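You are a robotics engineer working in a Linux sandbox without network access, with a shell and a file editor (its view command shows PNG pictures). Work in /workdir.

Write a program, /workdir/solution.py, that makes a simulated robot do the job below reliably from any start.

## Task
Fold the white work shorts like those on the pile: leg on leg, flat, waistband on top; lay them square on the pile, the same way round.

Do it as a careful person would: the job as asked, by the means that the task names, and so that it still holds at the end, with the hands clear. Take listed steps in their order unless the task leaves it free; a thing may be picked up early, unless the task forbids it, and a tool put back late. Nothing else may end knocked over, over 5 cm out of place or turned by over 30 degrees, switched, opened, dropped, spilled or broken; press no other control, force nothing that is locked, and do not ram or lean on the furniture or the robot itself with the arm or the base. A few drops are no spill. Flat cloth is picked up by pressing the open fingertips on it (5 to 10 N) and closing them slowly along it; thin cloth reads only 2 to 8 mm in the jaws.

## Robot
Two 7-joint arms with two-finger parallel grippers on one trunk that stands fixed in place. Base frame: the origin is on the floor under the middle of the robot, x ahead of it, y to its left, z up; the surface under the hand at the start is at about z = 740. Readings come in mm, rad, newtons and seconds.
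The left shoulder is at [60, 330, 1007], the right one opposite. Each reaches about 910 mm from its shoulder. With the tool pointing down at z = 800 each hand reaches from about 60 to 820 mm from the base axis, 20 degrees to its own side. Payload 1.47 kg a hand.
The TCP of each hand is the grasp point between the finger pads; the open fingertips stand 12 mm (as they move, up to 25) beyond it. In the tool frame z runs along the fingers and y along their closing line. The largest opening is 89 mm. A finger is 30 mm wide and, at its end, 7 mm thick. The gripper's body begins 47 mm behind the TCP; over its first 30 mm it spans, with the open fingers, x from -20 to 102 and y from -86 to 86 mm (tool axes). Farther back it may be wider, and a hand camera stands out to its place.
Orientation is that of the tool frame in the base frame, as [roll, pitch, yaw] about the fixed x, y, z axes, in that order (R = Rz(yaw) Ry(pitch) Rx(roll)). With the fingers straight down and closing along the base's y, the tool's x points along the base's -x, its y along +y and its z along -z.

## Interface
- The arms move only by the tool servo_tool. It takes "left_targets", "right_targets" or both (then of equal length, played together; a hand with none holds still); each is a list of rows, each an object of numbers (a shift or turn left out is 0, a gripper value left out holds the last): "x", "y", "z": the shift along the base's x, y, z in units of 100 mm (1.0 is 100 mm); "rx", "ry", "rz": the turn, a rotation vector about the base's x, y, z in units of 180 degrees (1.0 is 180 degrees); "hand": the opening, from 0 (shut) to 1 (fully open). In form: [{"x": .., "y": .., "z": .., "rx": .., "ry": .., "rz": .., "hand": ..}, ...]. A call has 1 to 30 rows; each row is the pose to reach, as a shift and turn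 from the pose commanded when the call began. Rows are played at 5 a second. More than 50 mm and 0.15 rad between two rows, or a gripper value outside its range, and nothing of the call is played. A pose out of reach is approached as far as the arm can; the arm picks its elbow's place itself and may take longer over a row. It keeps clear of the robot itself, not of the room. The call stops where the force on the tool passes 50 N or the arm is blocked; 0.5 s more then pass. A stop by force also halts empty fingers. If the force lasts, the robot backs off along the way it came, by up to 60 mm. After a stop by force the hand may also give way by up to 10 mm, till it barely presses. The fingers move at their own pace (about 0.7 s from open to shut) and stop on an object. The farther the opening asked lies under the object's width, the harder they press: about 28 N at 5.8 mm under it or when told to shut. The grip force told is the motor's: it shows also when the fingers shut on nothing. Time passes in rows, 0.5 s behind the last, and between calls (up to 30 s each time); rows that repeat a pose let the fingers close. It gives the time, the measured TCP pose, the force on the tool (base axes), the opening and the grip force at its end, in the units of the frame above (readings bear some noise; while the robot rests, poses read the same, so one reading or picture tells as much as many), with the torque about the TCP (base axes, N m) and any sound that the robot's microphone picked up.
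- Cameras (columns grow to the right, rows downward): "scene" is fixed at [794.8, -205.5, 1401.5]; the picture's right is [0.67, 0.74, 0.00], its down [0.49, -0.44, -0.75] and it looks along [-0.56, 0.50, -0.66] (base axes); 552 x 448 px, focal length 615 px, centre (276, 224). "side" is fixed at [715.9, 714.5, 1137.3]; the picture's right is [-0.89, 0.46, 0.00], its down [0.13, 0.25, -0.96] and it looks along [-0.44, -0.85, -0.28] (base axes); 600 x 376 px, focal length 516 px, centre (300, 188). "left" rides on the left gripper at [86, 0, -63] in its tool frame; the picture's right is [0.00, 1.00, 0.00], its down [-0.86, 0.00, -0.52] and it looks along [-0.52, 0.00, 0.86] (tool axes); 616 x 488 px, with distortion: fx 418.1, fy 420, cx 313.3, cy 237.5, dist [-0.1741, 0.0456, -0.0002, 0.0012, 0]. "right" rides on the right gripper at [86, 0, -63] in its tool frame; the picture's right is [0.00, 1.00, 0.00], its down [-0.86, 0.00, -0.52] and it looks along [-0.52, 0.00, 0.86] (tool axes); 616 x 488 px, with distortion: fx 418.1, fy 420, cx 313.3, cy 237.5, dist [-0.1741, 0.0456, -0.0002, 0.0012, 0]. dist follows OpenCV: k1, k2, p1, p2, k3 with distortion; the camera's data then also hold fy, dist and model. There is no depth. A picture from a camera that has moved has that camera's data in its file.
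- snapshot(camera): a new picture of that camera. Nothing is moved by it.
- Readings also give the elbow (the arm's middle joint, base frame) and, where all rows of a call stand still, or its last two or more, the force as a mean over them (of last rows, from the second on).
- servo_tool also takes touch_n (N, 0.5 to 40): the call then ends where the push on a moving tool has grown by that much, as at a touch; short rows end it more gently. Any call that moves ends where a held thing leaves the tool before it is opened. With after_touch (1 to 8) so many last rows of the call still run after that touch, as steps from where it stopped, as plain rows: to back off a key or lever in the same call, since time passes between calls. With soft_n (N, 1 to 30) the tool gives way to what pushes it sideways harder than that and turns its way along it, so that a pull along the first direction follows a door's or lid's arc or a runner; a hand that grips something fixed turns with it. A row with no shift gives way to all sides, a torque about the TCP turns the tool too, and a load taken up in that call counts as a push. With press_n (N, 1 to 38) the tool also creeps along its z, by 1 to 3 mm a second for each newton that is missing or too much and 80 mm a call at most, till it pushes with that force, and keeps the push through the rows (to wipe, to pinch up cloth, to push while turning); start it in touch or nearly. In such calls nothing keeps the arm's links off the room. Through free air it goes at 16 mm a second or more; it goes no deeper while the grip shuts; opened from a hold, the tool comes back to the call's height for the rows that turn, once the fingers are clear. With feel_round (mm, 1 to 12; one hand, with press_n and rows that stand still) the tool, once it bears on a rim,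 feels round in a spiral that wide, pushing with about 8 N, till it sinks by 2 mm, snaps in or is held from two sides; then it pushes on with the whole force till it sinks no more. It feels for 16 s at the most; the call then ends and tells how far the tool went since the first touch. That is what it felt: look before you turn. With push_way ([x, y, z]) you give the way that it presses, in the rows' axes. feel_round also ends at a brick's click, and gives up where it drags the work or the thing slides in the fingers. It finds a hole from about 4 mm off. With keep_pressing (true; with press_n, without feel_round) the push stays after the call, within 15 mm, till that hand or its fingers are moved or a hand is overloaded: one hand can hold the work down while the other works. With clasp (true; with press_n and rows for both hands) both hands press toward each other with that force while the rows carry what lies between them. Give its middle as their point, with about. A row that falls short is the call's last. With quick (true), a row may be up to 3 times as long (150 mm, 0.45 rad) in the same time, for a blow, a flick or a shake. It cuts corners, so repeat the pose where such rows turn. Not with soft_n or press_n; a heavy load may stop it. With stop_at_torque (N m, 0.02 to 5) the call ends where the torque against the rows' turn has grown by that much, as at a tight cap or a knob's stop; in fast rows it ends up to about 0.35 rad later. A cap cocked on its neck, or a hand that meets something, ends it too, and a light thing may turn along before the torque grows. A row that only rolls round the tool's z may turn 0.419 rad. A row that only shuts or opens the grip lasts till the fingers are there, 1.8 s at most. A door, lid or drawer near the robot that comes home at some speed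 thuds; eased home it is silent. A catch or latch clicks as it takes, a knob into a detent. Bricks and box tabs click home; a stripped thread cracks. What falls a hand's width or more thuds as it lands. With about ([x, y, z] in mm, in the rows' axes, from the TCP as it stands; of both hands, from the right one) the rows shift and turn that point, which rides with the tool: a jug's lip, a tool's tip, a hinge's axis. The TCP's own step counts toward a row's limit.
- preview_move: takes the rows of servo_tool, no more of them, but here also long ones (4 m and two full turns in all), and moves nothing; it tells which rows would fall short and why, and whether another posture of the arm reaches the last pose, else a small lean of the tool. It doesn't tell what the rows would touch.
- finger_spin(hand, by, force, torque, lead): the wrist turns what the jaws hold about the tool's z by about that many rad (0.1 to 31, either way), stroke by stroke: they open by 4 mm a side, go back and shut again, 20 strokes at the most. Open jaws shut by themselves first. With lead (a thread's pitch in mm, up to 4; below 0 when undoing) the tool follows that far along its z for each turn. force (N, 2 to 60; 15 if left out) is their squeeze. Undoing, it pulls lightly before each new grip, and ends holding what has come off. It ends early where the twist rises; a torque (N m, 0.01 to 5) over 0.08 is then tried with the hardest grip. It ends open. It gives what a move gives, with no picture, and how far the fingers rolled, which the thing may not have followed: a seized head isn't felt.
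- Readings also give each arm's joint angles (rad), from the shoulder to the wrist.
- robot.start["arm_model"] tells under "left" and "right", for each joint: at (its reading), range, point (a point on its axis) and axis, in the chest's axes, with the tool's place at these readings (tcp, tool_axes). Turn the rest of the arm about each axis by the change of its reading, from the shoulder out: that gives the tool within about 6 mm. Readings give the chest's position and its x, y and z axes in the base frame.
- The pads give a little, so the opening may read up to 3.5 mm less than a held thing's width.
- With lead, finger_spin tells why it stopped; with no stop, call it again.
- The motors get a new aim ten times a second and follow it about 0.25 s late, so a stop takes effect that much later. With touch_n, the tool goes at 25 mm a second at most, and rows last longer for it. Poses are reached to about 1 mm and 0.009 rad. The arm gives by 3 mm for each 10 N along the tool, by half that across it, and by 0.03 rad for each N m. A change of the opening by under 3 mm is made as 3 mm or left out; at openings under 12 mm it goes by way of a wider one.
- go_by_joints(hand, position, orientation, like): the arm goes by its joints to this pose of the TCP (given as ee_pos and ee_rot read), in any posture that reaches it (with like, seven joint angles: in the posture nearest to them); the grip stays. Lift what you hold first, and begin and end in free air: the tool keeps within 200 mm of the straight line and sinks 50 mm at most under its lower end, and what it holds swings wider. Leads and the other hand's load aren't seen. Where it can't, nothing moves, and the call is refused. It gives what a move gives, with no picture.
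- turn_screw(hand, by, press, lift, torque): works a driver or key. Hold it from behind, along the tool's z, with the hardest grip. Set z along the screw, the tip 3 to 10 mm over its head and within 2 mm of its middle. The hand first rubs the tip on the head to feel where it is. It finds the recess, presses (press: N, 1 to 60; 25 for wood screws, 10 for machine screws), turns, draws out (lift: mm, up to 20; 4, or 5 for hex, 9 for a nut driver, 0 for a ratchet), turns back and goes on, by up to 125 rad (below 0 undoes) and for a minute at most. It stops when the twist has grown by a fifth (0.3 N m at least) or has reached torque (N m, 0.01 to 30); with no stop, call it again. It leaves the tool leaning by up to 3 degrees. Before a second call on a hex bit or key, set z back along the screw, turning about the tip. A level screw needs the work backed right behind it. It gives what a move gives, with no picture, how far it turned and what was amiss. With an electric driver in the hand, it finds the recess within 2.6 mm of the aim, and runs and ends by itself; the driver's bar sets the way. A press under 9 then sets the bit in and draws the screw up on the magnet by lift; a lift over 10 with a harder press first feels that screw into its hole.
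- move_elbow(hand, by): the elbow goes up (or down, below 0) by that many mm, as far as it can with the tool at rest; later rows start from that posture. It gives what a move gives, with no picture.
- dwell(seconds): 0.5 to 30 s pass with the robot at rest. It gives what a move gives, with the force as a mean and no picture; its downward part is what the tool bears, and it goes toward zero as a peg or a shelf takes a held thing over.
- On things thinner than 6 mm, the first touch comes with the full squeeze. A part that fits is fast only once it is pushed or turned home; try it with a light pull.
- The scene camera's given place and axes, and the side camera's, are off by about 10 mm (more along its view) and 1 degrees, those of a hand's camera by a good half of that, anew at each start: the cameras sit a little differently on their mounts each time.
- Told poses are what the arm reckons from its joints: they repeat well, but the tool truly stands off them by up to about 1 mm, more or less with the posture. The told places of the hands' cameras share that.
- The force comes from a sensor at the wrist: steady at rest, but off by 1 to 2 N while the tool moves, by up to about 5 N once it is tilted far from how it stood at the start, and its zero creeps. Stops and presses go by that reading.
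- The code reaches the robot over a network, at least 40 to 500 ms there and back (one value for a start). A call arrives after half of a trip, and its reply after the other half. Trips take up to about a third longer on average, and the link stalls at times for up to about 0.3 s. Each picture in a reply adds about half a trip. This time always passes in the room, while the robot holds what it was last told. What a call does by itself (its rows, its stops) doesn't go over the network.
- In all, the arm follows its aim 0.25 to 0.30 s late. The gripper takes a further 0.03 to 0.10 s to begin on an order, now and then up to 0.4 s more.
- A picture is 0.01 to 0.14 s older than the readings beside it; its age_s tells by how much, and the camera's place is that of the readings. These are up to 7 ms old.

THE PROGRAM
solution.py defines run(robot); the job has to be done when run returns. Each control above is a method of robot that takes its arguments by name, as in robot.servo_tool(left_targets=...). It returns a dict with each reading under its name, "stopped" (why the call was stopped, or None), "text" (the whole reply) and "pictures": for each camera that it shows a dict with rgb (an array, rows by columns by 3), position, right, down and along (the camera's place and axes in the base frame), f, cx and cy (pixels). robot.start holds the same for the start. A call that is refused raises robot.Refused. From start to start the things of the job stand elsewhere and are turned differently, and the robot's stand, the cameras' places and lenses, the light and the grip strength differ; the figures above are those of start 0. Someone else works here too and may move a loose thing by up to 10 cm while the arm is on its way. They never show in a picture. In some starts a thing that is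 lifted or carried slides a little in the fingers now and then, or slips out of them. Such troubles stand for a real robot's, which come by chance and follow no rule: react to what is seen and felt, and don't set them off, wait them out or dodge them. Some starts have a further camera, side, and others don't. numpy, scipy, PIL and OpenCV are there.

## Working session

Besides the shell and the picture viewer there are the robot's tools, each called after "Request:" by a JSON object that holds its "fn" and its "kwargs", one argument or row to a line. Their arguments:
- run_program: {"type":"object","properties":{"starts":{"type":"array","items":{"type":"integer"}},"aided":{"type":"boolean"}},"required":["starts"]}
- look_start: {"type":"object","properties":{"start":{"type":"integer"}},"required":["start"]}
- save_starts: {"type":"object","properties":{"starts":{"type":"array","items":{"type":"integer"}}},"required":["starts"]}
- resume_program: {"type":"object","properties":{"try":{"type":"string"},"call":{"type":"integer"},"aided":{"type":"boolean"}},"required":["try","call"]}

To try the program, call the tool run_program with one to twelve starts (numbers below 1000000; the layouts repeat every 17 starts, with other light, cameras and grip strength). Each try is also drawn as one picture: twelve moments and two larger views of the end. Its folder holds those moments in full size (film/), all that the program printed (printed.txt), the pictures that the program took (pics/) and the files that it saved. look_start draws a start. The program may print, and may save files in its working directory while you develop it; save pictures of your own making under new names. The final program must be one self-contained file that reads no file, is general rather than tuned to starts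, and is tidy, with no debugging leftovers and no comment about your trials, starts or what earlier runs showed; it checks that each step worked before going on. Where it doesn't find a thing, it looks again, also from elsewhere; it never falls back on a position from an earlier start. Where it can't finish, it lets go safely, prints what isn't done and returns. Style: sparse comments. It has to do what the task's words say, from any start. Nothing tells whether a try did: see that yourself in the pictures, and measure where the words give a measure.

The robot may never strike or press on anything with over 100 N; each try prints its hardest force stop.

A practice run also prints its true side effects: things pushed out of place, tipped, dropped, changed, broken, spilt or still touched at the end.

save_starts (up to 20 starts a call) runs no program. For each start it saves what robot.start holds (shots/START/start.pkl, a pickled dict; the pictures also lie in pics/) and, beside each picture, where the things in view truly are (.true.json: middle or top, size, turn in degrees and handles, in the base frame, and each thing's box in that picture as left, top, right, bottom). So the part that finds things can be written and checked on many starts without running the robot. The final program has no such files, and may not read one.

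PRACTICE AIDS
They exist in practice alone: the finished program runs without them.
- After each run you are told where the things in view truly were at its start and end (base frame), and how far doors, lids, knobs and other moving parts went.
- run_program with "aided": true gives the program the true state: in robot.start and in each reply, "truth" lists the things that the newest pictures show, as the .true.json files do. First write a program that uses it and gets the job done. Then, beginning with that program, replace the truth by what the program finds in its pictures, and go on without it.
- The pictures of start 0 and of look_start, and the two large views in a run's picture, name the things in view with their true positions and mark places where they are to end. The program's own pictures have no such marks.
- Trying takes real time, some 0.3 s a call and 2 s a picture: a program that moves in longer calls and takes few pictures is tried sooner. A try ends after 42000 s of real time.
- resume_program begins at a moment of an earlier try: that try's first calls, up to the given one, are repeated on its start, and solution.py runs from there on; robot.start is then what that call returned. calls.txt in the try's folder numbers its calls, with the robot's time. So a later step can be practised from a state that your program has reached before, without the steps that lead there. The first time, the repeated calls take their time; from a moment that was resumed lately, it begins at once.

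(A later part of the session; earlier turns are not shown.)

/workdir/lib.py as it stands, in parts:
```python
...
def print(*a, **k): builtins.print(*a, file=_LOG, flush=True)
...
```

```bash
cd /workdir; sed -n 1,500p main.py
```

```text
"""Spreads the work shorts, folds them leg on leg and lays them, folded across, on the pile."""
from contextlib import suppress
from functools import cached_property
from types import SimpleNamespace

import cv2
import numpy as np
from scipy.ndimage import gaussian_filter1d, grey_closing, map_coordinates, maximum_filter1d
from scipy.optimize import least_squares, minimize
from scipy.spatial.transform import Rotation as Rot

HANDS = ('left', 'right')
SIDE = {'left': 1, 'right': -1}
SHOULDER = {h: np.array([60., 330. * SIDE[h]]) for h in HANDS}
TABLE, TABLE_DEPTH, PILE_TOP = 740., 640., 772.
TIP = 22.  # shut fingertips beyond the TCP
WAD = 8.4  # both legs lie thinner than this in the jaws
CAMERA = np.array([86., 0., -63.])
GRIPPER = np.array([[x, y, z] for x in (-20, 102) for y in (-86, 86) for z in (-47, -77)]
                   + [[x, y, -200] for x in (-65, 65) for y in (-65, 65)], float)
FINGERS_IN_VIEW = [np.array([[0, 300], [150, 300], [200, 345], [200, 488], [0, 488]]),
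                   np.array([[616, 300], [470, 300], [420, 345], [420, 488], [616, 488]])]
# Outline of a folded pair, as (toward the waistband, toward the middle fold).
FOLDED = np.array([[135, 154], [133, -36], [95, -36], [65, -54], [65, -130], [52, -130],
                   [52, -147], [-103, -134], [-132, -119], [-131, 154]], float)
FOLD_LENGTH = 254.
# The fingertips' way while laying (distance from where they end, height over the pile), and that end on the pile.
LAY = [(FOLD_LENGTH + 5, 290), (FOLD_LENGTH - 5, 245), (186, 191), (118, 132), (50, 67), (0, 20)]
LAY_END = np.array([-99., 133.])
ATTEMPTS, PATIENCE = 20, 750.  # no further attempt after so many seconds


class Trouble(Exception):
    """A step did not work."""


def norm(v):
    return np.linalg.norm(v, axis=-1)


def unit(v):
    return np.asarray(v, float) / max(norm(v), 1e-9)


def vec(a):
    return np.array([np.cos(a), np.sin(a)])


def ang(v):
    return np.arctan2(v[1], v[0])


def left_of(v):
    return np.array([-v[1], v[0]])


def wrap(a, period=2 * np.pi):
    return (a + period / 2) % period - period / 2


def axes(a):
    return np.array([vec(a), left_of(vec(a))])


# A pose is [x, y, z, yaw, lean x, lean y]; without lean the fingers point straight down.

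def pose(xy, z, yaw, lean=(0, 0)):
    return np.array([xy[0], xy[1], z, yaw, lean[0], lean[1]], float)


def orient(p):
    return Rot.from_rotvec([p[5], -p[4], 0]) * Rot.from_euler('xz', [np.pi, p[3]])


def bearing(h, xy):
    return ang(xy[:2] - SHOULDER[h])


def span(h, p):
    """Shoulder to wrist; the arm is straight at 650."""
    z = orient(p).apply([0, 0, 1])
    d = p[:3] - 247 * z - np.r_[SHOULDER[h], 1007]
    return np.hypot(d @ z, norm(d - (d @ z) * z) - 76)


def hold(h, xy, z, yaw, lean=(0, 0), limit=628):
    """The pose that has the fingertips here, leaning as much as the reach asks."""
    p, out = pose(xy, z, yaw, lean), vec(bearing(h, xy))
    while True:
        p[:3] = np.r_[xy, z] - TIP * orient(p).apply([0, 0, 1])
        if span(h, p) < limit or p[4:] @ out > 1.0 + .3 * min(1, (z - TABLE) / 300):
            break
        p[4:] += .03 * out
    p[2] = max(p[2], TABLE + 12 - orient(p).apply(GRIPPER)[:, 2].min())
    return p


def jaws(h, xy, along, yaw=None):
    """The pose for a pinch that closes along a line, with both fingertips down."""
    yaw = bearing(h, xy) if yaw is None else yaw
    p = pose(xy, TABLE + 28, yaw + wrap(ang(along) + np.pi / 2 - yaw, np.pi))
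    out = vec(p[3]) * np.sign(vec(p[3]) @ vec(bearing(h, xy)))
    while span(h, p) > 635 and norm(p[4:]) < .75:
        p[4:] += .03 * out
        p[:2] = xy - 25 * p[4:]
    return p


def eye(h, xy, height, yaw):
    """The pose that shows this point in the part of the picture that the fingers leave free."""
    out = vec(bearing(h, xy))
    for back in range(0, 500, 15):
        p = pose(xy, 0, yaw, .36 * vec(yaw) + np.arctan2(back, height) * out)
        p[:3] = np.r_[xy - back * out, TABLE + height] - orient(p).apply(CAMERA)
        if span(h, p) < 625:
            break
    return p


def parked(h):
    return pose([370, 425 * SIDE[h] - 25], 1150, 0, (.5, 0))


class View:
    """A picture from a hand's camera."""

    def __init__(self, data, mount=np.zeros(6)):
        self.data = data
        told = np.c_[data['right'], data['down'], data['along']]
        self.place = data['position'] + told @ mount[:3]
        self.axes = told @ Rot.from_rotvec(mount[3:] / 500).as_matrix()
        self.lens = np.array([[data['f'], 0, data['cx']], [0, data['fy'], data['cy']], [0, 0, 1]])

    def pixels(self, xy, z):
        q = (np.concatenate([xy, np.full_like(xy[..., :1], z)], -1) - self.place) @ self.axes
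        x, y = np.moveaxis(q[..., :2] / np.maximum(q[..., 2:], 1), -1, 0)
        k1, k2, p1, p2, k3 = self.data['dist']
        r = np.minimum(x * x + y * y, 4)
        g = 1 + r * (k1 + r * (k2 + r * k3))
        n = [x * g + 2 * p1 * x * y + p2 * (r + 2 * x * x), y * g + p1 * (r + 2 * y * y) + 2 * p2 * x * y]
        return np.stack(n, -1) * self.lens.diagonal()[:2] + self.lens[:2, 2]

    def points(self, uv, z):
        n = cv2.undistortPoints(np.asarray(uv, float).reshape(-1, 1, 2), self.lens, np.array(self.data['dist']))
        ray = np.c_[n[:, 0], np.ones(len(n))] @ self.axes.T
        return (self.place + ray * (z - self.place[2]) / np.minimum(ray[:, 2:], -.05))[:, :2]

    def sample(self, image, xy, z):
        uv = self.pixels(xy, z)
        return map_coordinates(image, [uv[..., 1], uv[..., 0]], order=1, output=float)

    def colours(self, blur):
        return np.log(cv2.GaussianBlur(self.data['rgb'].astype(np.float32), (0, 0), blur) + 4)

    def clear(self):
        mask = np.pad(np.ones(np.array(self.data['rgb'].shape[:2]) - 8, np.uint8), 4)
        return cv2.fillPoly(mask, FINGERS_IN_VIEW, 0)

    def cloth(self, edge):
        """Mask of what is white and lies on the brown table."""
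        colours = self.colours(.9)
        tint, blue = colours[..., 0] - colours[..., 2], colours[..., 2]
        x = self.points(np.indices(tint.shape)[::-1].transpose(1, 2, 0), TABLE)[:, 0].reshape(tint.shape)
        table = (x > edge + 6) & (x < edge + TABLE_DEPTH) & (self.clear() > 0)
        wood = table & (tint > .42)
        if wood.sum() < 500:
            return np.zeros(tint.shape, np.uint8)
        pale = table & (tint < np.median(tint[wood]) - .3) & (blue > np.median(blue[wood]) + .3)
        if pale.sum() < 500:
            return np.zeros(tint.shape, np.uint8)
        white = np.median(blue[pale])
        floor = np.where(table, min(np.median(blue[wood]) + .1, white - .9), white - .42)
        mask = (tint < .55 * np.median(tint[pale]) + .45 * np.median(tint[wood])) & (blue > floor)
        mask &= (x > edge - 45) & (x < edge + TABLE_DEPTH) & (cv2.dilate(self.clear(), disk(7)) > 0)
        return cv2.morphologyEx(mask.astype(np.uint8), cv2.MORPH_OPEN, disk(5))

    @cached_property
    def shade(self):
        return self.colours(.5)[..., 1]

    def stitching(self, start, band, down, length, slant):
        """Darkness of the waistband's stitch line, if an edge that runs along `band` is the waistband's."""
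        strips = [start + grid(np.arange(8, 60, .5), np.arange(6, length)) @ [down, band + s * down]
                  for s in np.arange(-slant, slant + .01, .05)]
        shades = gaussian_filter1d(self.sample(self.shade, np.array(strips), TABLE + 8), 2, axis=2)
        dips = grey_closing(shades, (1, 19, 1)) - shades
        dips = np.minimum(dips, .12) * (maximum_filter1d(dips, 21, axis=1) < .2)
        lines = np.percentile(gaussian_filter1d(dips, 4, axis=1), 35, axis=2)
        return (lines[:, 46:78].max(1) - np.median(lines, 1)).max()

    def specks(self, edge):
        """Pixel places of the table top's light specks."""
        colours = self.colours(.5)
        tint = cv2.medianBlur(np.clip((colours[..., 0] - colours[..., 2]) * 200, 0, 255).astype(np.uint8), 15)
        wood = cv2.erode((tint > 84).astype(np.uint8) & self.clear(), disk(9))
        light = colours[..., 1] + colours[..., 2]
        d = cv2.GaussianBlur(light, (0, 0), 1.1) - cv2.GaussianBlur(light, (0, 0), 4)
        v, u = np.nonzero((d == cv2.dilate(d, disk(7))) & (d > .2) & (wood > 0))
        v, u = (k[np.argsort(-d[v, u])[:200]] for k in (v, u))
        if not len(u):
            return np.zeros((1, 2))
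        before, after = np.c_[d[v, u - 1], d[v - 1, u]], np.c_[d[v, u + 1], d[v + 1, u]]
        uv = np.c_[u, v] + (before - after) / (2 * (before + after - 2 * d[v, u, None]) - 1e-6)
        return uv[self.points(uv, TABLE)[:, 0] > edge + 10]


def disk(n):
    return cv2.getStructuringElement(cv2.MORPH_ELLIPSE, (n, n))


def grid(xs, ys):
    return np.stack(np.meshgrid(xs, ys, indexing='ij'), -1).astype(float)


def table_edge(views):
    xs, steps = np.arange(100, 520, 2.), []
    for view in views:
        red = view.sample(view.colours(1)[..., 0], grid(xs, view.place[1] + np.arange(-120, 120, 4)), TABLE)
        steps.append(np.where(red[:-4] > 0, red[4:] - red[:-4], 0))
    return xs[2 + np.argmax(np.percentile(np.hstack(steps), 30, axis=1))]


def mount_error(pictures, edge):
    """Shift and turn of a camera on its mount that make the table's specks agree between pictures."""
    specks = [View(p).specks(edge) for p in pictures]

    def on_table(mount):
        return [View(p, mount).points(s, TABLE) for p, s in zip(pictures, specks)]

    def misfit(mount):
        seen = on_table(mount)
        miss = np.concatenate([seen[i][a] - seen[j][b] for i, j, a, b in pairs])
        return np.r_[(miss / np.sqrt(1 + norm(miss)[:, None] * 5 / radius)).ravel(), mount * .15]

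    mount = np.zeros(6)
    for radius in (32, 8, 3):
        seen, pairs = on_table(mount), []
        for i in range(len(seen)):
            for j in range(i):
                shift = seen[i][:, None] - seen[j]
                a, b = np.nonzero(norm(shift) < radius)
                like = np.c_[shift[a, b], seen[i][a] * .03]
                votes = (norm(like[:, None] - like) < 3.5).sum(1)
                agreed = votes >= max(4, .6 * votes.max(initial=0) * (radius > 10))
                pairs.append((i, j, a[agreed], b[agreed]))
        if sum(len(p[2]) for p in pairs) < 15:
            return np.zeros(6)
        mount = least_squares(misfit, mount).x
    return mount if np.abs(mount).max() < 35 else np.zeros(6)


def resample(polygon, step):
    closed = np.r_[polygon, polygon[:1]]
    run = np.r_[0, np.cumsum(norm(np.diff(closed, axis=0)))]
    return np.stack([np.interp(np.arange(0, run[-1], step), run, c) for c in closed.T], -1)


def find_pile(view, edge):
    """Place (x, y, turn) of the folded pairs' outline, and how well it fits, up to 1."""
    signed = cv2.GaussianBlur((view.cloth(edge) * 2. - 1) * view.clear(), (0, 0), 1.5)
    rim = resample(FOLDED, 8)
    inward = np.array([left_of(unit(d)) for d in np.roll(rim, 1, 0) - np.roll(rim, -1, 0)])

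    def fit(place, depth):
        inside, outside = (view.sample(signed, place[..., None, :2] + (rim + d * inward) @ turn, PILE_TOP)
                           for d in (depth, -depth) for turn in [axes(place.flat[2])])
        return (inside - outside).mean(-1) / 2

    spots = grid(np.arange(edge + 130, edge + 520, 14), view.place[1] + np.arange(-400, 400, 14)).reshape(-1, 2)
    spots = spots[view.sample(signed, spots, PILE_TOP) > .5]
    if not len(spots):
        return None, 0
    tries = np.array([np.c_[spots, np.full(len(spots), a)] for a in np.arange(-.8, .81, .1)])
    place = tries.reshape(-1, 3)[np.argmax([fit(t, 16) for t in tries])]
    for depth in (10, 4, 1):
        first = place + np.r_[[np.zeros(3)], np.diag([depth, depth, depth / 200])]
        place = minimize(lambda p: -fit(p, depth), place, method='Nelder-Mead', options={'initial_simplex': first}).x
    return place, fit(place, 10)


def waist_corners(view, outline, sure=False):
    """Square corners with the waistband's stitching, as (score, tip, along band, along seam).

    Sure ones also show a long run of the stitching and of the side seam."""
    n = len(outline)
    ahead, behind = np.roll(outline, -14, 0) - outline, np.roll(outline, 14, 0) - outline
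    bend = np.arctan2(ahead[:, 0] * behind[:, 1] - ahead[:, 1] * behind[:, 0], (ahead * behind).sum(1)) % (2 * np.pi)
    free = view.sample(view.clear(), outline, TABLE + 8) > .99
    found = []
    for i in np.nonzero(bend < (2.35 if sure else 2.2))[0]:
        if bend[i] > bend[np.arange(i - 12, i + 13) % n].min() or not free[np.arange(i - 25, i + 26) % n].all():
            continue
        a, b = (outline[(i + way * np.arange(90)) % n] for way in (1, -1))
        da, db = (unit(s[13:20].mean(0) - s[4:10].mean(0)) for s in (a, b))
        square = np.exp(-((np.arccos(da @ db) - 1.66) / .3) ** 2)
        if square < .05:
            continue
        tip = a[4:20].mean(0) + da * np.linalg.solve(np.c_[da, -db], b[4:20].mean(0) - a[4:20].mean(0))[0]
        sharp = 1 / (1 + (norm(outline - tip).min() / 2.6) ** 4)
        for seam, band, down in ((a, db, da), (b, da, db)):
            outward = (seam[38] - tip) @ unit(down * (down @ band) - band)
            straight = np.exp(-(max(outward - 2, 0) / 3) ** 2)
            if not sure or ((seam[-1] - tip) @ down > 62 and view.stitching(tip, band, down, 70, .3) > .02):
                stitched = np.tanh(40 * view.stitching(tip, band, down, 20, .3))
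                found.append((stitched * square * sharp * straight, (tip + outline[i]) / 2, band, down))
    return sorted(found, key=lambda c: -c[0])


def waistband(view, outline):
    """The corners of the waistband, if it is the far edge of this outline."""
    left, right = (np.argmax(outline @ (1, .8 * SIDE[h])) for h in HANDS)
    edge = np.roll(outline, -right, 0)[:(left - right) % len(outline) + 1]
    if not 290 < norm(edge[-1] - edge[0]) < len(edge) < 430:
        return None
    starts = np.linspace(12, len(edge) - 83, 5).astype(int)
    runs = [unit(edge[i + 70] - edge[i]) for i in starts]
    if np.median([view.stitching(edge[i], run, left_of(run), 70, .1) for i, run in zip(starts, runs)]) > .014:
        return {'left': edge[-1], 'right': edge[0]}


def flap_corner(outline, hem, far, out):
    """Where a leg's side lies folded over, its corner makes a step in the hem, inward of the fold."""
    up, inward = ((outline - hem) @ np.c_[far, -out]).T
    low = np.nonzero((up < 3) & (inward > 32) & (inward < 100))[0]
    steps = [up[np.abs(inward - inward[i] - 24) < 9].min(initial=99) - up[i] for i in low]
    if max(steps, default=0) > 8:
        return outline[low[np.argmax(steps)]]


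def extreme(outline, near, way, radius=50):
    close = outline[norm(outline - near) < radius]
    if not len(close):
        raise Trouble('a corner of the shorts is not where it was laid')
    return close[np.argmax(close @ way)]


class Arms:
    """Moves, pinches and pictures."""

    def __init__(self, robot):
        self.robot, self.state = robot, robot.start
        self.mount = {h: np.zeros(6) for h in HANDS}

    def at(self, h):
        place, turn = np.array(self.state[h + '_ee_pos']), Rot.from_euler('xyz', self.state[h + '_ee_rot'])
        z = turn.apply([0, 0, 1])
        lean = np.arccos(np.clip(-z[2], -1, 1)) * unit(z[:2])
        yaw = ang((Rot.from_rotvec([-lean[1], lean[0], 0]) * turn).apply([1, 0, 0]))
        return np.r_[place, bearing(h, place) + wrap(yaw - bearing(h, place)), lean]

    def tip(self, h):
        p = self.at(h)
        return p[:3] + TIP * orient(p).apply([0, 0, 1])

    def holds(self, h):
        return 1.2 < self.state[h + '_width'] < 25

    def move(self, *goals, step=46, opening=None, **options):
        """Through these poses, each {hand: pose}; True if nothing stopped it."""
        now = {h: self.at(h) for goal in goals for h in goal}
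        rows = []
        for goal in goals:
            shift = {h: goal.get(h, now[h]) - now[h] for h in now}
            turn = .36 if options.get('quick') else .115
            n = int(max(1 + max(norm(d[:3]) / step, norm(d[3:]) / turn) for d in shift.values()))
            rows += [{h: now[h] + shift[h] * (i + 1) / n for h in now} for i in range(n)]
            now = rows[-1]
        for first in range(0, len(rows), 30):
            targets = {}
            for h in now:
                start = self.at(h)
                steps = [np.r_[(r[h] - start)[:3] / 100, (orient(r[h]) * orient(start).inv()).as_rotvec() / np.pi]
                         for r in rows[first:first + 30]]
                hand = {} if opening is None else {'hand': opening}
                targets[h + '_targets'] = [dict(zip(('x', 'y', 'z', 'rx', 'ry', 'rz'), s.tolist()), **hand) for s in steps]
            try:
                self.state = self.robot.servo_tool(**targets, **options)
            except self.robot.Refused:
                return False
            if self.state['stopped']:
                return False
        return True

    def carry(self, *goals, **options):
        for h in goals[-1]:
            self.tuck_elbow(h)
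        done = all(self.holds(h) for h in goals[-1]) and self.move(*goals, **options)
        if not all(self.holds(h) for h in goals[-1]):
            raise Trouble('the cloth slipped out of the fingers')
        if not done or any(norm((self.at(h) - p)[:3]) > 25 for h, p in goals[-1].items()):
            raise Trouble('an arm did not get through')

    def tuck_elbow(self, h):
        outward = SIDE[h] * left_of(vec(bearing(h, self.at(h))))
        if (self.state[h + '_elbow'][:2] - SHOULDER[h]) @ outward > 80:
            with suppress(self.robot.Refused):
                self.state = self.robot.move_elbow(hand=h, by=200)

    def travel(self, goal, opening=1):
        """With empty hands, one after the other; long ways go by the joints, which keeps the elbow up."""
        for h, p in goal.items():
            way, facing = p - self.at(h), bearing(h, p)
            if norm(way[:3]) > 100 or norm(way[3:]) > .3 or abs(self.state[h + '_joint angles'][2]) > .8:
                upright = [-SIDE[h] * facing, 0, 0, 1.9, 0, 1.3, SIDE[h] * wrap(p[3] - facing)]
                with suppress(self.robot.Refused):
                    self.state = self.robot.go_by_joints(hand=h, position=p[:3].tolist(), like=np.clip(upright, -3, 3).tolist(),
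                                                         orientation=orient(p).as_euler('xyz').tolist())
                    if self.state['stopped']:
                        raise Trouble('an arm did not get through')
        self.move(goal, goal, goal, step=120, quick=True, opening=opening)

    def grip(self, hands, opening, **options):
        self.state = self.robot.servo_tool(**{h + '_targets': [{'hand': opening}] for h in hands}, **options)

    def pinch(self, goal, opening=.55, surface=TABLE):
        """Presses the open fingertips on the cloth and shuts them; True if each hand has cloth."""
        def at(z):
            return {h: np.r_[p[:2], surface + z, p[3:]] for h, p in goal.items()}

        self.travel({h: hold(h, p[:2], surface + 130, p[3], p[4:]) for h, p in goal.items()}, opening)
        self.move(at(80), at(60), step=60, quick=True)
        if any(norm((self.at(h) - p)[:3]) > 12 for h, p in at(60).items()):
            raise Trouble('the cloth is out of reach')
        for h in goal:
            self.move({h: at(10)[h]}, step=5, touch_n=4)
        self.grip(goal, 0, press_n=7)
        return all(self.holds(h) for h in goal)

    def firm_up(self, h, way):
        """Eases the pinched cloth off the table; jaws that a wad props open would lose the lower layers.

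        A new pinch a little to one side rolls the wad over, and a twist flattens it."""
        up = {k: self.at(k) + (0, 0, 17, 0, 0, 0) for k in HANDS}
        self.move(up)
        for turn in (.5, -.5, .5):
            if self.state[h + '_width'] > WAD:
                beside = up[h] + np.r_[5 * way, 0, 0, 0, 0]
                self.grip([h], .35)
                self.move({h: beside}, {h: beside - (0, 0, 32, 0, 0, 0)}, step=5, touch_n=4)
                self.grip([h], 0, press_n=7)
                self.move({h: up[h]})
            if self.state[h + '_width'] > WAD:
                self.move({h: up[h] + (0, 0, 0, turn, 0, 0)}, {h: up[h]})

    def release(self, ways, opening=.45):
        """Opens these hands and draws each off, first a little along its way."""
        self.grip(ways, opening)
        now = {h: (self.tip(h), self.at(h)) for h in ways}
        self.move(*[{h: hold(h, t[:2] + np.multiply(ways[h], off), t[2] + up, p[3], p[4:], 645) for h, (t, p) in now.items()}
                    for off, up in ((22, 28), (28, 110))])

    def picture(self, h):
        return View(self.robot.snapshot(camera=h)['pictures'][h], self.mount[h])

    def look(self, h, xy, height, yaw=None, alone=True):
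        goal = {k: parked(k) for k in HANDS if alone and k != h}
        goal[h] = eye(h, xy, height, bearing(h, xy) if yaw is None else yaw)
        self.travel(goal)
        return self.picture(h)


class Job:
    def __init__(self, robot):
        self.arms = Arms(robot)
        self.edge = self.pile = self.home = self.shorts = None
        self.room, self.lifted, self.retakes = -620, False, 0

    def survey(self):
        """Finds the table's edge, the pile, the shorts and the free room, and calibrates the cameras."""
        arms, pictures = self.arms, {h: [] for h in HANDS}

        def both(left, right):
            arms.travel({'left': eye('left', *left), 'right': eye('right', *right)})
            for h in HANDS:
                pictures[h].append(arms.picture(h).data)

        arms.travel({h: parked(h) for h in HANDS})
        both((np.array([500., 420]), 600, 0), (np.array([500., -180]), 600, 0))
        self.edge = table_edge([View(pictures[h][0]) for h in HANDS])
        middle = self.edge + 260
        both((np.array([middle, 480]), 420, -.9), (np.array([middle, -250]), 400, .9))
        both((np.array([middle, 330]), 480, .7), (np.array([middle, -450]), 500, -.4))
        arms.mount = {h: mount_error(pictures[h], self.edge) for h in HANDS}
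        views = [View(p, arms.mount[h]) for h in HANDS for p in pictures[h]]
        self.edge = table_edge(views[::3])
        self.pile = max((find_pile(v, self.edge) for v in views[::3]), key=lambda f: f[1])[0]
        self.locate_pile()
        if not self.locate_shorts(views[::3]):
            raise Trouble('the shorts were not found')
        things = [o for o in self.outlines(views[3::2], 100)
                  if o[:, 1].mean() < self.shorts[1] - 230 and self.edge < o[:, 0].mean() < self.edge + 540]
        self.room = max([o[:, 1].max() + 30 for o in things] + [self.room])

    def locate_pile(self):
        spots = [] if self.pile is None else [self.pile]
        for spot in spots + [np.array([self.edge + 280, y, 0]) for y in (600, 300, 0)]:
            place, fit = find_pile(self.arms.look('left', spot[:2], 520, spot[2]), self.edge)
            if fit > .5 and norm(place[:2] - spot[:2]) > 40:
                place, fit = find_pile(self.arms.look('left', place[:2], 520, place[2]), self.edge)
            if fit > .8:
```

```bash
cd /workdir; sed -n 500,995p main.py
```

```text
            if fit > .8:
                self.pile = place
                return
        raise Trouble('the pile was not found')

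    def locate_shorts(self, views=()):
        """True if the shorts lie on the table."""
        def largest(views):
            seen = [(cv2.contourArea(o.astype(np.float32)), o.mean(0)) for o in self.outlines(views)]
            seen = [s for s in seen if self.room < s[1][1] < self.pile[1] + 100 and s[1][0] > self.edge]
            return max(seen, key=lambda s: s[0], default=(0, None))

        area, self.shorts = largest(views)
        for h, y in (('left', 100), ('right', -250), ('left', 400)):
            if area < 25000:
                area, self.shorts = largest([self.arms.look(h, np.array([self.edge + 280, y]), 600, 0)])
        return area >= 25000

    def pile_outline(self):
        return self.pile[:2] + FOLDED @ axes(self.pile[2])

    def outlines(self, views, least=3000, z=TABLE + 8, with_pile=False):
        """Outlines of white things, counter-clockwise, a point for each mm."""
        origin = np.array([self.edge - 50, -850])
        spots = origin + grid(np.arange(TABLE_DEPTH + 50), np.arange(1850))
        seen = np.zeros(spots.shape[:2])
        for view in views:
            mask = view.cloth(self.edge)
            if not with_pile:
                pile = view.pixels(resample(self.pile_outline(), 20), PILE_TOP - 8).astype(np.int32)
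                mask &= 1 - cv2.dilate(cv2.fillPoly(np.zeros_like(mask), [pile], 1), disk(25))
            seen = np.maximum(seen, view.sample(mask, spots, z))
        contours = cv2.findContours((seen > .4).astype(np.uint8), cv2.RETR_EXTERNAL, cv2.CHAIN_APPROX_NONE)[0]
        return [resample(origin + gaussian_filter1d(c[:, 0, ::-1] * 1., 1, axis=0, mode='wrap'), 1)
                for c in contours if cv2.contourArea(c) > least]

    def outline(self, views, near, **options):
        seen = self.outlines(views, **options)
        if not seen:
            raise Trouble('the shorts are not in view')
        return max(seen, key=lambda o: cv2.pointPolygonTest(o.astype(np.float32), tuple(map(float, near)), True))

    def place_to_spread(self):
        """Middle of the waistband of the spread shorts."""
        low, high = self.room + 350, self.pile_outline()[:, 1].min() - 320
        return np.array([max(730, self.edge + 500), max(min(0, high), min(low, high + 35))])

    def take(self, h, xy, along, inward, yaw=None, **options):
        other = HANDS[h == 'left']
        if not self.arms.holds(other) and norm((self.arms.at(other) - parked(other))[:3]) > 20:
            self.arms.travel({other: parked(other)})
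        for deeper in (0, 7, 14):
            if self.arms.pinch({h: jaws(h, xy + deeper * inward, along, yaw)}, **options):
                return
            self.arms.release({h: -inward})
        raise Trouble('the fingers got no cloth')

    def inspect(self, tip):
        view = self.arms.look('left', tip, 290)
        return [c for c in waist_corners(view, self.outline([view], tip)) if norm(c[1] - tip) < 25]

    def find_first_corner(self):
        for _ in range(3):
            view = self.arms.look('left', self.shorts, 520)
            outline = self.outline([view], self.shorts)
            moved, self.shorts = norm(outline.mean(0) - self.shorts), outline.mean(0)
            if moved < 60:
                break
        tips = []
        for _, tip, _, _ in waist_corners(view, outline):
            if all(norm(tip - t) > 10 for t in tips) and tip[0] > self.edge + 25 and norm(tip - SHOULDER['left']) < 850:
                tips.append(tip)
        seen = [c for tip in tips[:3] for c in self.inspect(tip)]
        best = max(seen, key=lambda c: c[0], default=[0])
        again = self.inspect(best[1]) if best[0] > .22 else []
        return again[0][1:] if again and again[0][0] > .12 else None

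    def take_first_corner(self, tip, band, seam):
        """Returns the yaw at which the held waistband runs off to the right."""
        facing, inward = bearing('left', tip), unit(band + seam)
        for spot, ridge in ((tip + 5 * band + 9 * seam, band), (tip + 9 * inward, unit(band - seam))):
            turn = wrap(-np.pi / 2 - ang(ridge))
            off = wrap(np.pi / 2 - turn - facing)
            yaw = facing + (off if abs(off) < 2.1 else wrap(off, np.pi))
            if span('left', jaws('left', spot, left_of(ridge), yaw)) < 640:
                break
        self.take('left', spot, left_of(ridge), left_of(ridge) * np.sign(left_of(ridge) @ seam), yaw)
        return wrap(self.arms.at('left')[3] + turn)

    def place_to_hang(self):
        return np.array([max(300, self.edge + 20), max(self.room + 130, self.place_to_spread()[1] - 220, -230)])

    def trail(self, path, way, yaw):
        """Hangs the shorts from the left hand and trails them over the table, by (ahead, aside, z, lean)."""
        arms, start, self.lifted = self.arms, self.place_to_hang(), True
        if arms.tip('left')[2] < 840:
            arms.carry({'left': hold('left', arms.tip('left')[:2], 870, arms.at('left')[3])})
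        arms.carry(*[{'left': hold('left', start + (a, b) @ way, z, yaw, -lean * way[0], 622)}
                     for a, b, z, lean in [(0, 0, 1395, 0)] + path])

    def throw_down(self):
        arms, start = self.arms, self.place_to_hang()
        way = axes(np.arcsin(np.clip((self.pile_outline()[:, 1].min() - 60 - start[1]) / 620, .5, .88)))
        self.trail([(300, 0, 1080, 0), (620, 0, 780, 0)], way, .3)
        self.shorts = start + 330 * way[0]
        arms.release({'left': way[0]})

    def take_tip(self, h, outline, i):
        inward = left_of(unit(outline[(i + 25) % len(outline)] - outline[i - 25]))
        along = inward if norm(outline[i] - SHOULDER[h]) < 680 else left_of(vec(bearing(h, outline[i])))
        self.take(h, outline[i] + 8 * inward, along, inward)

    def within_reach(self, outline, hands):
        """Which points of an outline one of these hands can pinch, clear of the other things."""
        pile = self.pile_outline().astype(np.float32)
        free = [cv2.pointPolygonTest(pile, tuple(p), True) < -30 for p in outline]
        near = np.min([norm(outline - SHOULDER[h]) for h in hands], 0) < 800
        return near & free & (outline[:, 0] > self.edge + 15) & (outline[:, 1] > self.room + 10)

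    def open_out(self, outline):
        """Stretches the shorts between their farthest tip and the one opposite, and lays them down toward the robot.

        Repeated, this brings the hems into the hands, and the waistband comes to lie free at the far side."""
        arms, y, usable = self.arms, self.place_to_spread()[1], self.within_reach(outline, HANDS)
        self.lifted, self.retakes = True, 0
        far = np.argmax(outline[:, 0] * usable)
        other = np.argmax(norm((outline - outline[far]) * (.6, 1)) * usable)
        ends = dict(zip(HANDS, sorted((far, other), key=lambda i: -outline[i, 1])))
        chord = outline[ends['left']] - outline[ends['right']]
        if chord[1] < 200 or not all(self.within_reach(outline, [h])[i] for h, i in ends.items()):
            usable = self.within_reach(outline, ['left'])
            if not usable.any():
                raise Trouble('the shorts are out of reach')
            self.take_tip('left', outline, np.argmax(norm(outline - outline.mean(0)) * usable))
            return self.throw_down()
        for h in HANDS:
            self.take_tip(h, outline, ends[h])
        tips, yaws = {h: arms.tip(h)[:2] for h in HANDS}, {h: arms.at(h)[3] + np.pi / 2 - ang(chord) for h in HANDS}
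        x, end, half = min(self.edge + 560, 790), max(self.edge + 45, 310), min(norm(chord) / 2 - 30, 250)
        depth = min(abs(chord[0]), 440)

        def tipped(near, angle):
            lift = {h: .95 * depth * vec(angle) * (ends[h] == far) for h in HANDS}
            return {h: hold(h, np.array([near + lift[h][0], tips[h][1]]), 850 + lift[h][1], arms.at(h)[3]) for h in HANDS}

        def both(x, z, half):
            return {h: hold(h, np.array([x, y + SIDE[h] * half]), z, yaws[h], limit=622) for h in HANDS}

        # Tipping the far end over toward the robot sheds a flap that lies on top.
        near = outline[other, 0]
        arms.carry(tipped(near, .3), tipped(near + 30, 1.1), tipped(490, 2.1), both(x - 250, 1260, half))
        arms.move(both(x - 250, 1260, 275), step=5, touch_n=4)
        half = (arms.tip('left') - arms.tip('right'))[1] / 2 - 8
        arms.carry(both(x, 1260, half), both(x, 1235, half), both(x - 300, 950, half), both(end, 768, half))
        arms.release({h: (-.5, SIDE[h]) for h in HANDS})
        self.shorts = np.array([end + 220, y])

    def take_off_pile(self):
        spot = self.pile[:2] + (10, 0) @ axes(self.pile[2])
        self.take('left', spot, left_of(vec(bearing('left', spot))), np.zeros(2), opening=.4, surface=PILE_TOP)
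        self.throw_down()

    def retake_waist(self):
        """Takes both waist corners of shorts that have been lifted before, once these lie free."""
        if not self.locate_shorts():
            self.take_off_pile()
        views = self.overview(self.shorts)
        outline = self.outline(views, self.shorts)
        corners = waistband(views[0], outline)
        if not corners or self.retakes > 1:
            self.open_out(outline)
            raise Trouble('the waistband did not come free')
        far, left = axes(ang(corners['left'] - corners['right']) - np.pi / 2)
        self.retakes += 1
        for h in HANDS:
            self.take(h, corners[h] - 3 * SIDE[h] * left - 14 * far, left, -SIDE[h] * left)
        return {h: self.arms.at(h)[3] - ang(far) for h in HANDS}

    def take_second_corner(self, yaw):
        """Trails the shorts so that the far end of the waistband lies free, and takes it."""
        arms, way = self.arms, axes(np.pi / 2 - .5)
        for turn in (-.93, -.45, -1.3, -.7) if yaw > 0 else (-.15, .2, -.5, 0):
            self.trail([(300, 0, 1130, 0), (370, -125, 1090, 0), (500, -85, 950, .25), (600, 0, 860, .5)], way, yaw + turn)
            near, grip = self.place_to_hang() + (350, -150) @ way, arms.tip('left')[:2]
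            view = arms.look('right', near, 450, alone=False)
            for score, tip, band, seam in waist_corners(view, self.outline([view], near), sure=True):
                if score > .03 and 240 < norm(grip - tip) < 390 and band @ unit(grip - tip) > .5 and seam @ left_of(band) > 0:
                    turn = wrap(np.pi / 2 - ang(band))
                    self.take('right', tip + 14 * band + 8 * seam, left_of(band), seam, -np.pi / 2 - turn)
                    return arms.at('right')[3] + turn
            arms.travel({'right': parked('right')})
        raise Trouble('the second corner of the waistband was not found')

    def lay_flat(self, yaws):
        """Hangs the shorts from both waist corners, stretches the waistband and lays them down."""
        arms, (x, y) = self.arms, self.place_to_spread()

        def both(x, z, half, lean=0):
            return {h: hold(h, np.array([x, y + SIDE[h] * half]), z, yaws[h], (lean, 0), 622) for h in HANDS}

        tips = {h: arms.tip(h)[:2] for h in HANDS}
        middle = (tips['left'] + tips['right']) / 2
        half, near = min(150, norm(tips['left'] - middle)), max(250, x - 520)
        arms.carry({h: hold(h, t + 15 * unit(middle - t), 880, arms.at(h)[3]) for h, t in tips.items()},
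                   both(near, 1245, half, .2))
        arms.move(both(near, 1245, 195, .2), step=5, touch_n=5)
        half = (arms.tip('left') - arms.tip('right'))[1] / 2 - 3
        arms.carry(both(near + 45, 1200, half, .1), both(x - 230, 980, half), both(x - 15, 765, half))
        arms.release({h: (1, .3 * SIDE[h]) for h in HANDS})
        return {h: np.array([x, y + SIDE[h] * (half + 10)]) for h in HANDS}

    def overview(self, middle):
        h = 'left' if middle[1] > -60 else 'right'
        return [self.arms.look(h, middle + (x, 0), 560, 0) for x in (110, -130)]

    def measure_flat(self, corners):
        """Corners and axes of the spread shorts, and how much each leg lacks of its width."""
        middle = (corners['left'] + corners['right']) / 2 - (240, 0)
        outline = self.outline(self.overview(middle), middle + (100, 0))
        waist = {h: extreme(outline, corners[h], (1, SIDE[h])) for h in HANDS}
        frame = axes(ang(waist['left'] - waist['right']) - np.pi / 2)
        top = (waist['left'] + waist['right']) / 2
        flat = SimpleNamespace(waist=waist, frame=frame, top=top, hem={}, lack={}, flap={})
        up, across = ((outline - top) @ frame.T).T
        if norm(waist['left'] - waist['right']) < 300 or not 430 < -up.min() < 540:
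            raise Trouble('the shorts did not open')
        for h in HANDS:
            out = across * SIDE[h]
            cuts = [np.sort(np.r_[0, out[(np.abs(up - u) < .7) & (out > -8)]]) for u in (-220, -320, -380, -435)]
            widths = [c[-1] - max(c[c < c[-1] - 50], default=0) for c in cuts]
            flat.lack[h] = max(np.subtract((250, 262, 257, 250), widths))
            flat.hem[h] = outline[np.argmax(out - up)]
            flat.flap[h] = flap_corner(outline, flat.hem[h], frame[0], SIDE[h] * frame[1])
        return flat

    def smooth_leg(self, h, flat):
        """Pulls a leg out straight by the corner of its hem."""
        arms, far, out = self.arms, flat.frame[0], SIDE[h] * flat.frame[1]
        self.take(h, flat.hem[h] - 4 * out + 17 * far, out, -out)
        start, to, yaw = arms.tip(h)[:2], flat.top - 441 * far + 290 * out, arms.at(h)[3]
        arms.carry(*[{h: hold(h, start + (to - start) * t, z, yaw)} for t, z in ((.25, 772), (.75, 772), (1, 762))], step=30)
        arms.release({h: out})
        return self.measure_flat(flat.waist)

    def open_flap(self, h, flat):
        """Turns the folded-over side of a leg back by its corner."""
        far, out = flat.frame[0], SIDE[h] * flat.frame[1]
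        self.take(h, flat.flap[h] + 4 * out + 2 * far, out, far, opening=.45)
        self.flip(h, flat.top - 456 * far + 285 * out, 50)
        self.arms.release({h: out})
        return self.measure_flat(flat.waist)

    def untuck(self, h, flat):
        """Lifts a hem beside its corner and drags it inward, so that a corner that is turned under rolls out."""
        arms, far, out = self.arms, flat.frame[0], SIDE[h] * flat.frame[1]
        self.take(h, flat.hem[h] - 80 * out + 15 * far, out, far)
        start, yaw = arms.tip(h)[:2] + 10 * far, arms.at(h)[3]
        arms.carry(*[{h: hold(h, start - inward * out, z, yaw)} for inward, z in ((10, 880), (20, 830), (80, 770))], step=30)
        arms.release({h: -far})
        return self.measure_flat(flat.waist)

    def take_waist(self):
        corner = self.find_first_corner()
        if not corner:
            self.open_out(self.outline(self.overview(self.shorts), self.shorts))
            raise Trouble('no corner of the waistband was found')
        yaw = self.take_first_corner(*corner)
        return {'left': yaw, 'right': self.take_second_corner(yaw)}

    def spread(self):
        corners = self.lay_flat(self.retake_waist() if self.lifted else self.take_waist())
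        self.shorts = (corners['left'] + corners['right']) / 2 - (240, 0)
        flat = self.measure_flat(corners)
        if max(flat.lack.values()) > 200:
            self.retakes += 1
            raise Trouble('the shorts did not open')
        for h in HANDS:
            if flat.lack[h] > 40 and flat.flap[h] is not None:
                flat = self.open_flap(h, flat)
            swung = h == 'right' and (flat.top - flat.hem[h]) @ flat.frame[1] < 275
            if flat.lack[h] > 22 or swung:
                flat = self.smooth_leg(h, flat)
            if flat.lack[h] > 25:
                flat = self.smooth_leg(h, self.untuck(h, flat))
        if max(flat.lack.values()) > 25:
            raise Trouble('the shorts did not lie flat')
        return flat

    def flip(self, h, to, rise, turn=0):
        """Carries the pinched corner over in an arc."""
        start, yaw = self.arms.tip(h)[:2], self.arms.at(h)[3]
        self.arms.carry(*[{h: hold(h, start + (to - start) * (1 - np.cos(t)) / 2 - (18 * np.sin(t), 0),
                                   765 + rise * np.sin(t), yaw + turn * t / np.pi)}
                          for t in np.linspace(0, np.pi, 7)[1:]])

    def fold_leg_on_leg(self, flat):
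        arms, (far, left), waist, middle, hem = self.arms, flat.frame, flat.waist, flat.top, flat.hem['right']
        h = min(HANDS, key=lambda k: max(norm(c - SHOULDER[k]) for c in waist.values()))
        # Where reach is short, the jaws turn so as to lean along the arm, and pinch a little nearer.
        spot = waist['left'] - 2 * left - 14 * far
        pinches = [(n * far, vec(ang(left) + a)) for n, a in ((0, 0), (0, .15), (0, .3), (9, .3), (18, .3))]
        nearer, along = min(pinches, key=lambda p: max(642, span(h, jaws(h, spot - p[0], p[1]))))
        self.take(h, spot - nearer, along, -left)
        self.flip(h, waist['right'] + 32 * left + 9 * far - nearer, 130)
        arms.release({h: -left})
        outline = self.outline(self.overview(middle - 240 * far), middle - 200 * far - 80 * left)
        corner = extreme(outline, middle - 280 * far + 230 * left, left, 130)
        self.take(h, corner - 8 * left, left, -left)
        self.flip(h, hem + 23 * far + 9 * left, 165, -np.pi / 4)
        arms.release({h: -.4 * (far + left)})
        return middle - 235 * far - 140 * left

    def measure_half(self, middle):
        """Ends of the line along which the halved shorts are to be folded across, and how far the waist juts past it."""
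        outline = self.outline(self.overview(middle), middle)
        top, corner = (outline[np.argmax(outline @ way)] for way in ((1, 1.2), (1, -.35)))
        xs = top[0] - np.arange(40, 240, 20)
        slope = np.polyfit(xs, [outline[np.abs(outline[:, 0] - x) < 2, 1].max(initial=-999) for x in xs], 1)
        frame = axes(np.arctan(slope[0]))
        local = (outline - top) @ frame.T
        if not (430 < -local[:, 0].min() < 520 and 275 < np.ptp(local[:, 1]) < 360 and local[:, 1].max() < 35):
            raise Trouble('the legs do not lie on each other')
        seam = outline[local[:, 1] < -200]
        inner = top + (-FOLD_LENGTH, local[np.abs(local[:, 0] + 235) < 15, 1].max()) @ frame
        # The lower the fold meets the side seam, the wider the shorts come out.
        for length in np.hypot(FOLD_LENGTH + 8, 85) + np.arange(0, 13, 3):
            outer = seam[np.argmin(np.abs(norm(seam - corner) - length))]
            across = unit(inner - outer)
            jut = max(0, (top - inner) @ across)
            if np.ptp(outline @ across) > 314 or jut > 7:
                break
        return inner, outer, jut

    def aside(self, pile, gap):
        """How far to the right of its way to this pile the right hand has to stay for its reach."""
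        far, left = axes(pile[2])

        def reaches(s, z, aside):
            xy = pile[:2] + (LAY_END[0] + s) * far + (LAY_END[1] - gap - aside) * left
            return span('right', hold('right', xy, PILE_TOP + z, np.pi / 2, limit=645)) < 646

        needs = [next((o for o in range(0, 200, 10) if reaches(s, z, o)), 200) for s, z in LAY]
        return np.maximum.accumulate(needs[::-1])[::-1]

    def shove(self, goal):
        """Slides the pile to this place by pushing its side with both open fingertips."""
        arms, way = self.arms, axes(goal[2]) @ (goal - self.pile)[:2]
        side, half, slant = (1, 158, 0) if way[1] < 0 else (-1, 147, -.1)
        contact, out = side * np.array([half * way[0] / way[1], half + 15]), side * axes(goal[2] + slant)[1]
        first, last = (p[:2] + contact @ axes(p[2]) for p in (self.pile, goal))
        start = jaws('left', first + 35 * out, left_of(out), ang(out))
        if side < 0:
            start[4:] = -.25 * out

        def at(xy, z):
            return {'left': np.r_[xy - 12 * start[4:], z, start[3:]]}

        arms.travel({'right': parked('right'), 'left': hold('left', start[:2], TABLE + 140, start[3], start[4:])})
        arms.move(at(first + 35 * out, TABLE + 80), at(first + 35 * out, TABLE + 35), step=30)
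        arms.move(at(first + 35 * out, TABLE), step=5, touch_n=4)
        z = arms.at('left')[2] + 4
        pushed = z < TABLE + 38 and arms.move(at(first + 30 * out, z), at(first, z), at(last, z), step=14)
        here = arms.tip('left')[:2]
        arms.move(at(here + 25 * out, z + 15), at(here + 30 * out, z + 130))
        if not pushed:
            raise Trouble('the pile could not be slid')
        self.pile = goal

    def bring_pile_near(self, gap, clear):
        """Both hands have to reach the pile; where they do not, it is slid nearer for the time being."""
        if (self.aside(self.pile, gap) <= (130, 110, 40, 10, 0, 0)).all():
            return
        places = [self.pile + np.r_[d * vec(self.pile[2] - np.pi / 2 - a), 0] for d in range(40, 400, 20) for a in (0, .15, .3)]
        places = [p for p in places if ((p[:2] + FOLDED @ axes(p[2])).min(0) > (self.edge + 10, clear)).all()]
        if places:
            self.home = self.pile if self.home is None else self.home
            self.shove(min(places, key=lambda p: self.aside(p + (5, 10, 0), gap).sum()))
            self.locate_pile()

    def put_pile_back(self):
        for _ in range(2):
            if self.home is None:
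                return
            self.shove(self.home)
            place, fit = find_pile(self.arms.look('left', self.home[:2], 520, self.home[2]), self.edge)
            if fit > .7 and abs((place - self.home)[:2] @ axes(place[2])[1]) > 25:
                self.pile = place
            else:
                self.home = None
        if self.home is not None:
            raise Trouble('the pile is not back in its place')

    def lay_on_pile(self, inner, outer, jut):
        """Lifts the halved shorts along the cross fold and trails them onto the pile, waistband first."""
        arms, across, (far, left) = self.arms, unit(inner - outer), axes(self.pile[2] - .012)
        offsets = self.aside(self.pile, norm(inner - outer) - 38)
        if offsets[0] > 160 or offsets[-1] > 10:
            raise Trouble('the pile is out of reach')
        spots = {'left': inner - 19 * across, 'right': outer + 22 * across}
        for opening in (.75, .9):
            if arms.pinch({h: jaws(h, xy, left_of(across), 1) for h, xy in spots.items()}, opening):
                break
            arms.release({h: (0, 0) for h in HANDS}, opening)
        else:
            raise Trouble('the fingers got no cloth')
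        tips = {h: arms.tip(h)[:2] for h in HANDS}
        gap = norm(tips['left'] - tips['right']) + 3
        yaws = {h: arms.at(h)[3] - ang(across) for h in HANDS}
        arms.firm_up('right', left_of(across))

        def both(xy, z, across):
            return {h: hold(h, xy - across * gap * (h == 'right'), z, yaws[h] + ang(across), limit=645) for h in HANDS}

        end = self.pile[:2] + LAY_END @ (far, left) - .6 * jut * left
        ways = [both(end + s * far - o * left, PILE_TOP + z, left) for (s, z), o in zip(LAY, offsets)]
        arms.carry(both(tips['left'], 850, across), both(tips['left'] - 40 * left_of(across), 1085, across))
        arms.carry(ways[0])
        arms.carry(*ways[1:])
        arms.release({h: -.5 * far for h in HANDS}, .4)
        arms.travel({'right': hold('right', np.array([420., 50]), 1000, .8)})

    def pat_down(self):
        """Flattens the cross fold and the corner of the waistband, where they were pinched."""
        arms, frame = self.arms, axes(self.pile[2])
        for spot in ((-108, -95), (-108, 10), (-108, 118), (105, -5)):
            p = jaws('left', self.pile[:2] + spot @ frame, frame[1])
            above = {'left': hold('left', p[:2], PILE_TOP + 90, p[3], p[4:])}
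            arms.travel(above, .4)
            arms.move({'left': np.r_[p[:2], PILE_TOP + 75, p[3:]]})
            arms.move({'left': np.r_[p[:2], PILE_TOP + 24, p[3:]]}, step=5, touch_n=10)
            arms.move(above, step=30)

    def overhang(self):
        """How far the shorts stand out over the pile's far, left, near and right edges."""
        view = self.arms.look('left', self.pile[:2], 560, self.pile[2])
        local = (self.outline([view], self.pile[:2], z=PILE_TOP + 18, with_pile=True) - self.pile[:2]) @ axes(self.pile[2]).T
        return np.r_[local.max(0) - FOLDED.max(0), FOLDED.min(0) - local.min(0)]

    def let_go(self):
        """Lays down whatever is held and parks the hands."""
        arms = self.arms

        def clear(hands):
            for h in hands:
                if arms.tip(h)[2] < 850:
                    arms.release({h: (0, 0)})
                elif arms.state[h + '_width'] < 25:
                    arms.grip([h], 1)
            if hands:
                arms.travel({h: parked(h) for h in hands[::-1]})

        holding = [h for h in HANDS if arms.holds(h)]
        clear([h for h in HANDS if h not in holding])
        if holding == ['left']:
            tried(self.throw_down)
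        tips = {h: arms.tip(h) for h in holding if arms.holds(h)}
        if tips and max(t[2] for t in tips.values()) > 840:
            shift = self.place_to_spread() - np.mean([t[:2] for t in tips.values()], 0)
            arms.move(*[{h: hold(h, t[:2] + shift - (back, 0), z, arms.at(h)[3]) for h, t in tips.items()}
                        for back, z in ((380, 1150), (60, 790))])
            self.shorts = self.place_to_spread() - (220, 0)
        if tips:
            arms.release({h: (0, 0) for h in tips})
        clear(holding)

    def fold(self):
        inner, outer, jut = self.measure_half(self.fold_leg_on_leg(self.spread()))
        self.locate_pile()
        self.bring_pile_near(norm(inner - outer) - 38, inner[1] + 70)
        self.lay_on_pile(inner, outer, jut)
        self.pat_down()
        if self.overhang().max() > 26:
            raise Trouble('the shorts do not lie square on the pile')


def tried(*steps):
    """Runs the steps in turn; returns what went wrong, if anything."""
    try:
        for step in steps:
            step()
    except Trouble as trouble:
        return str(trouble)


def run(robot):
    job = Job(robot)
    trouble = tried(job.survey) and tried(job.survey)
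    for _ in range(0 if trouble else ATTEMPTS):
        trouble = tried(job.fold)
        untidy = tried(job.let_go, job.put_pile_back) and tried(job.let_go, job.put_pile_back)
        if untidy or not trouble or job.arms.state['time'] > PATIENCE:
            trouble = ', and '.join(filter(None, (trouble, untidy)))
            break
    tried(job.let_go)
    if trouble:
        print(f'Not done: {trouble}.')
```

```bash
cd /workdir; sed -i 's/^ATTEMPTS, PATIENCE = 20, 750\./ATTEMPTS, PATIENCE = 30, 1500./' main.py; grep -n "^ATTEMPTS" main.py; cp main.py solution.py; cp main.py main_045.py; python3 -c "import solution; print('ok')"; python3 -m pyflakes solution.py 2>&1 | head; ls runs | tail -30; for s in 238 242 244 245 246 247 248 249 250 252 253 254; do echo -n "$s:$((s%17)) "; done
```

```text
30:ATTEMPTS, PATIENCE = 30, 1500.  # no further attempt after so many seconds
ok
python3.13: No module named pyflakes
026_start217
027_start217
028_start217
029_start217
030_start217
031_start222
031_start223
031_start224
031_start226
031_start231
031_start232
031_start233
031_start234
031_start235
031_start236
031_start237
031_start251
032_start235
033_start235
034_start235
035_start224
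036_start234
037_start180
038_start182
039_start186
040_start182
041_start186
042_start235
043_start235
044_start182
238:0 242:4 244:6 245:7 246:8 247:9 248:10 249:11 250:12 252:14 253:15 254:16 
```

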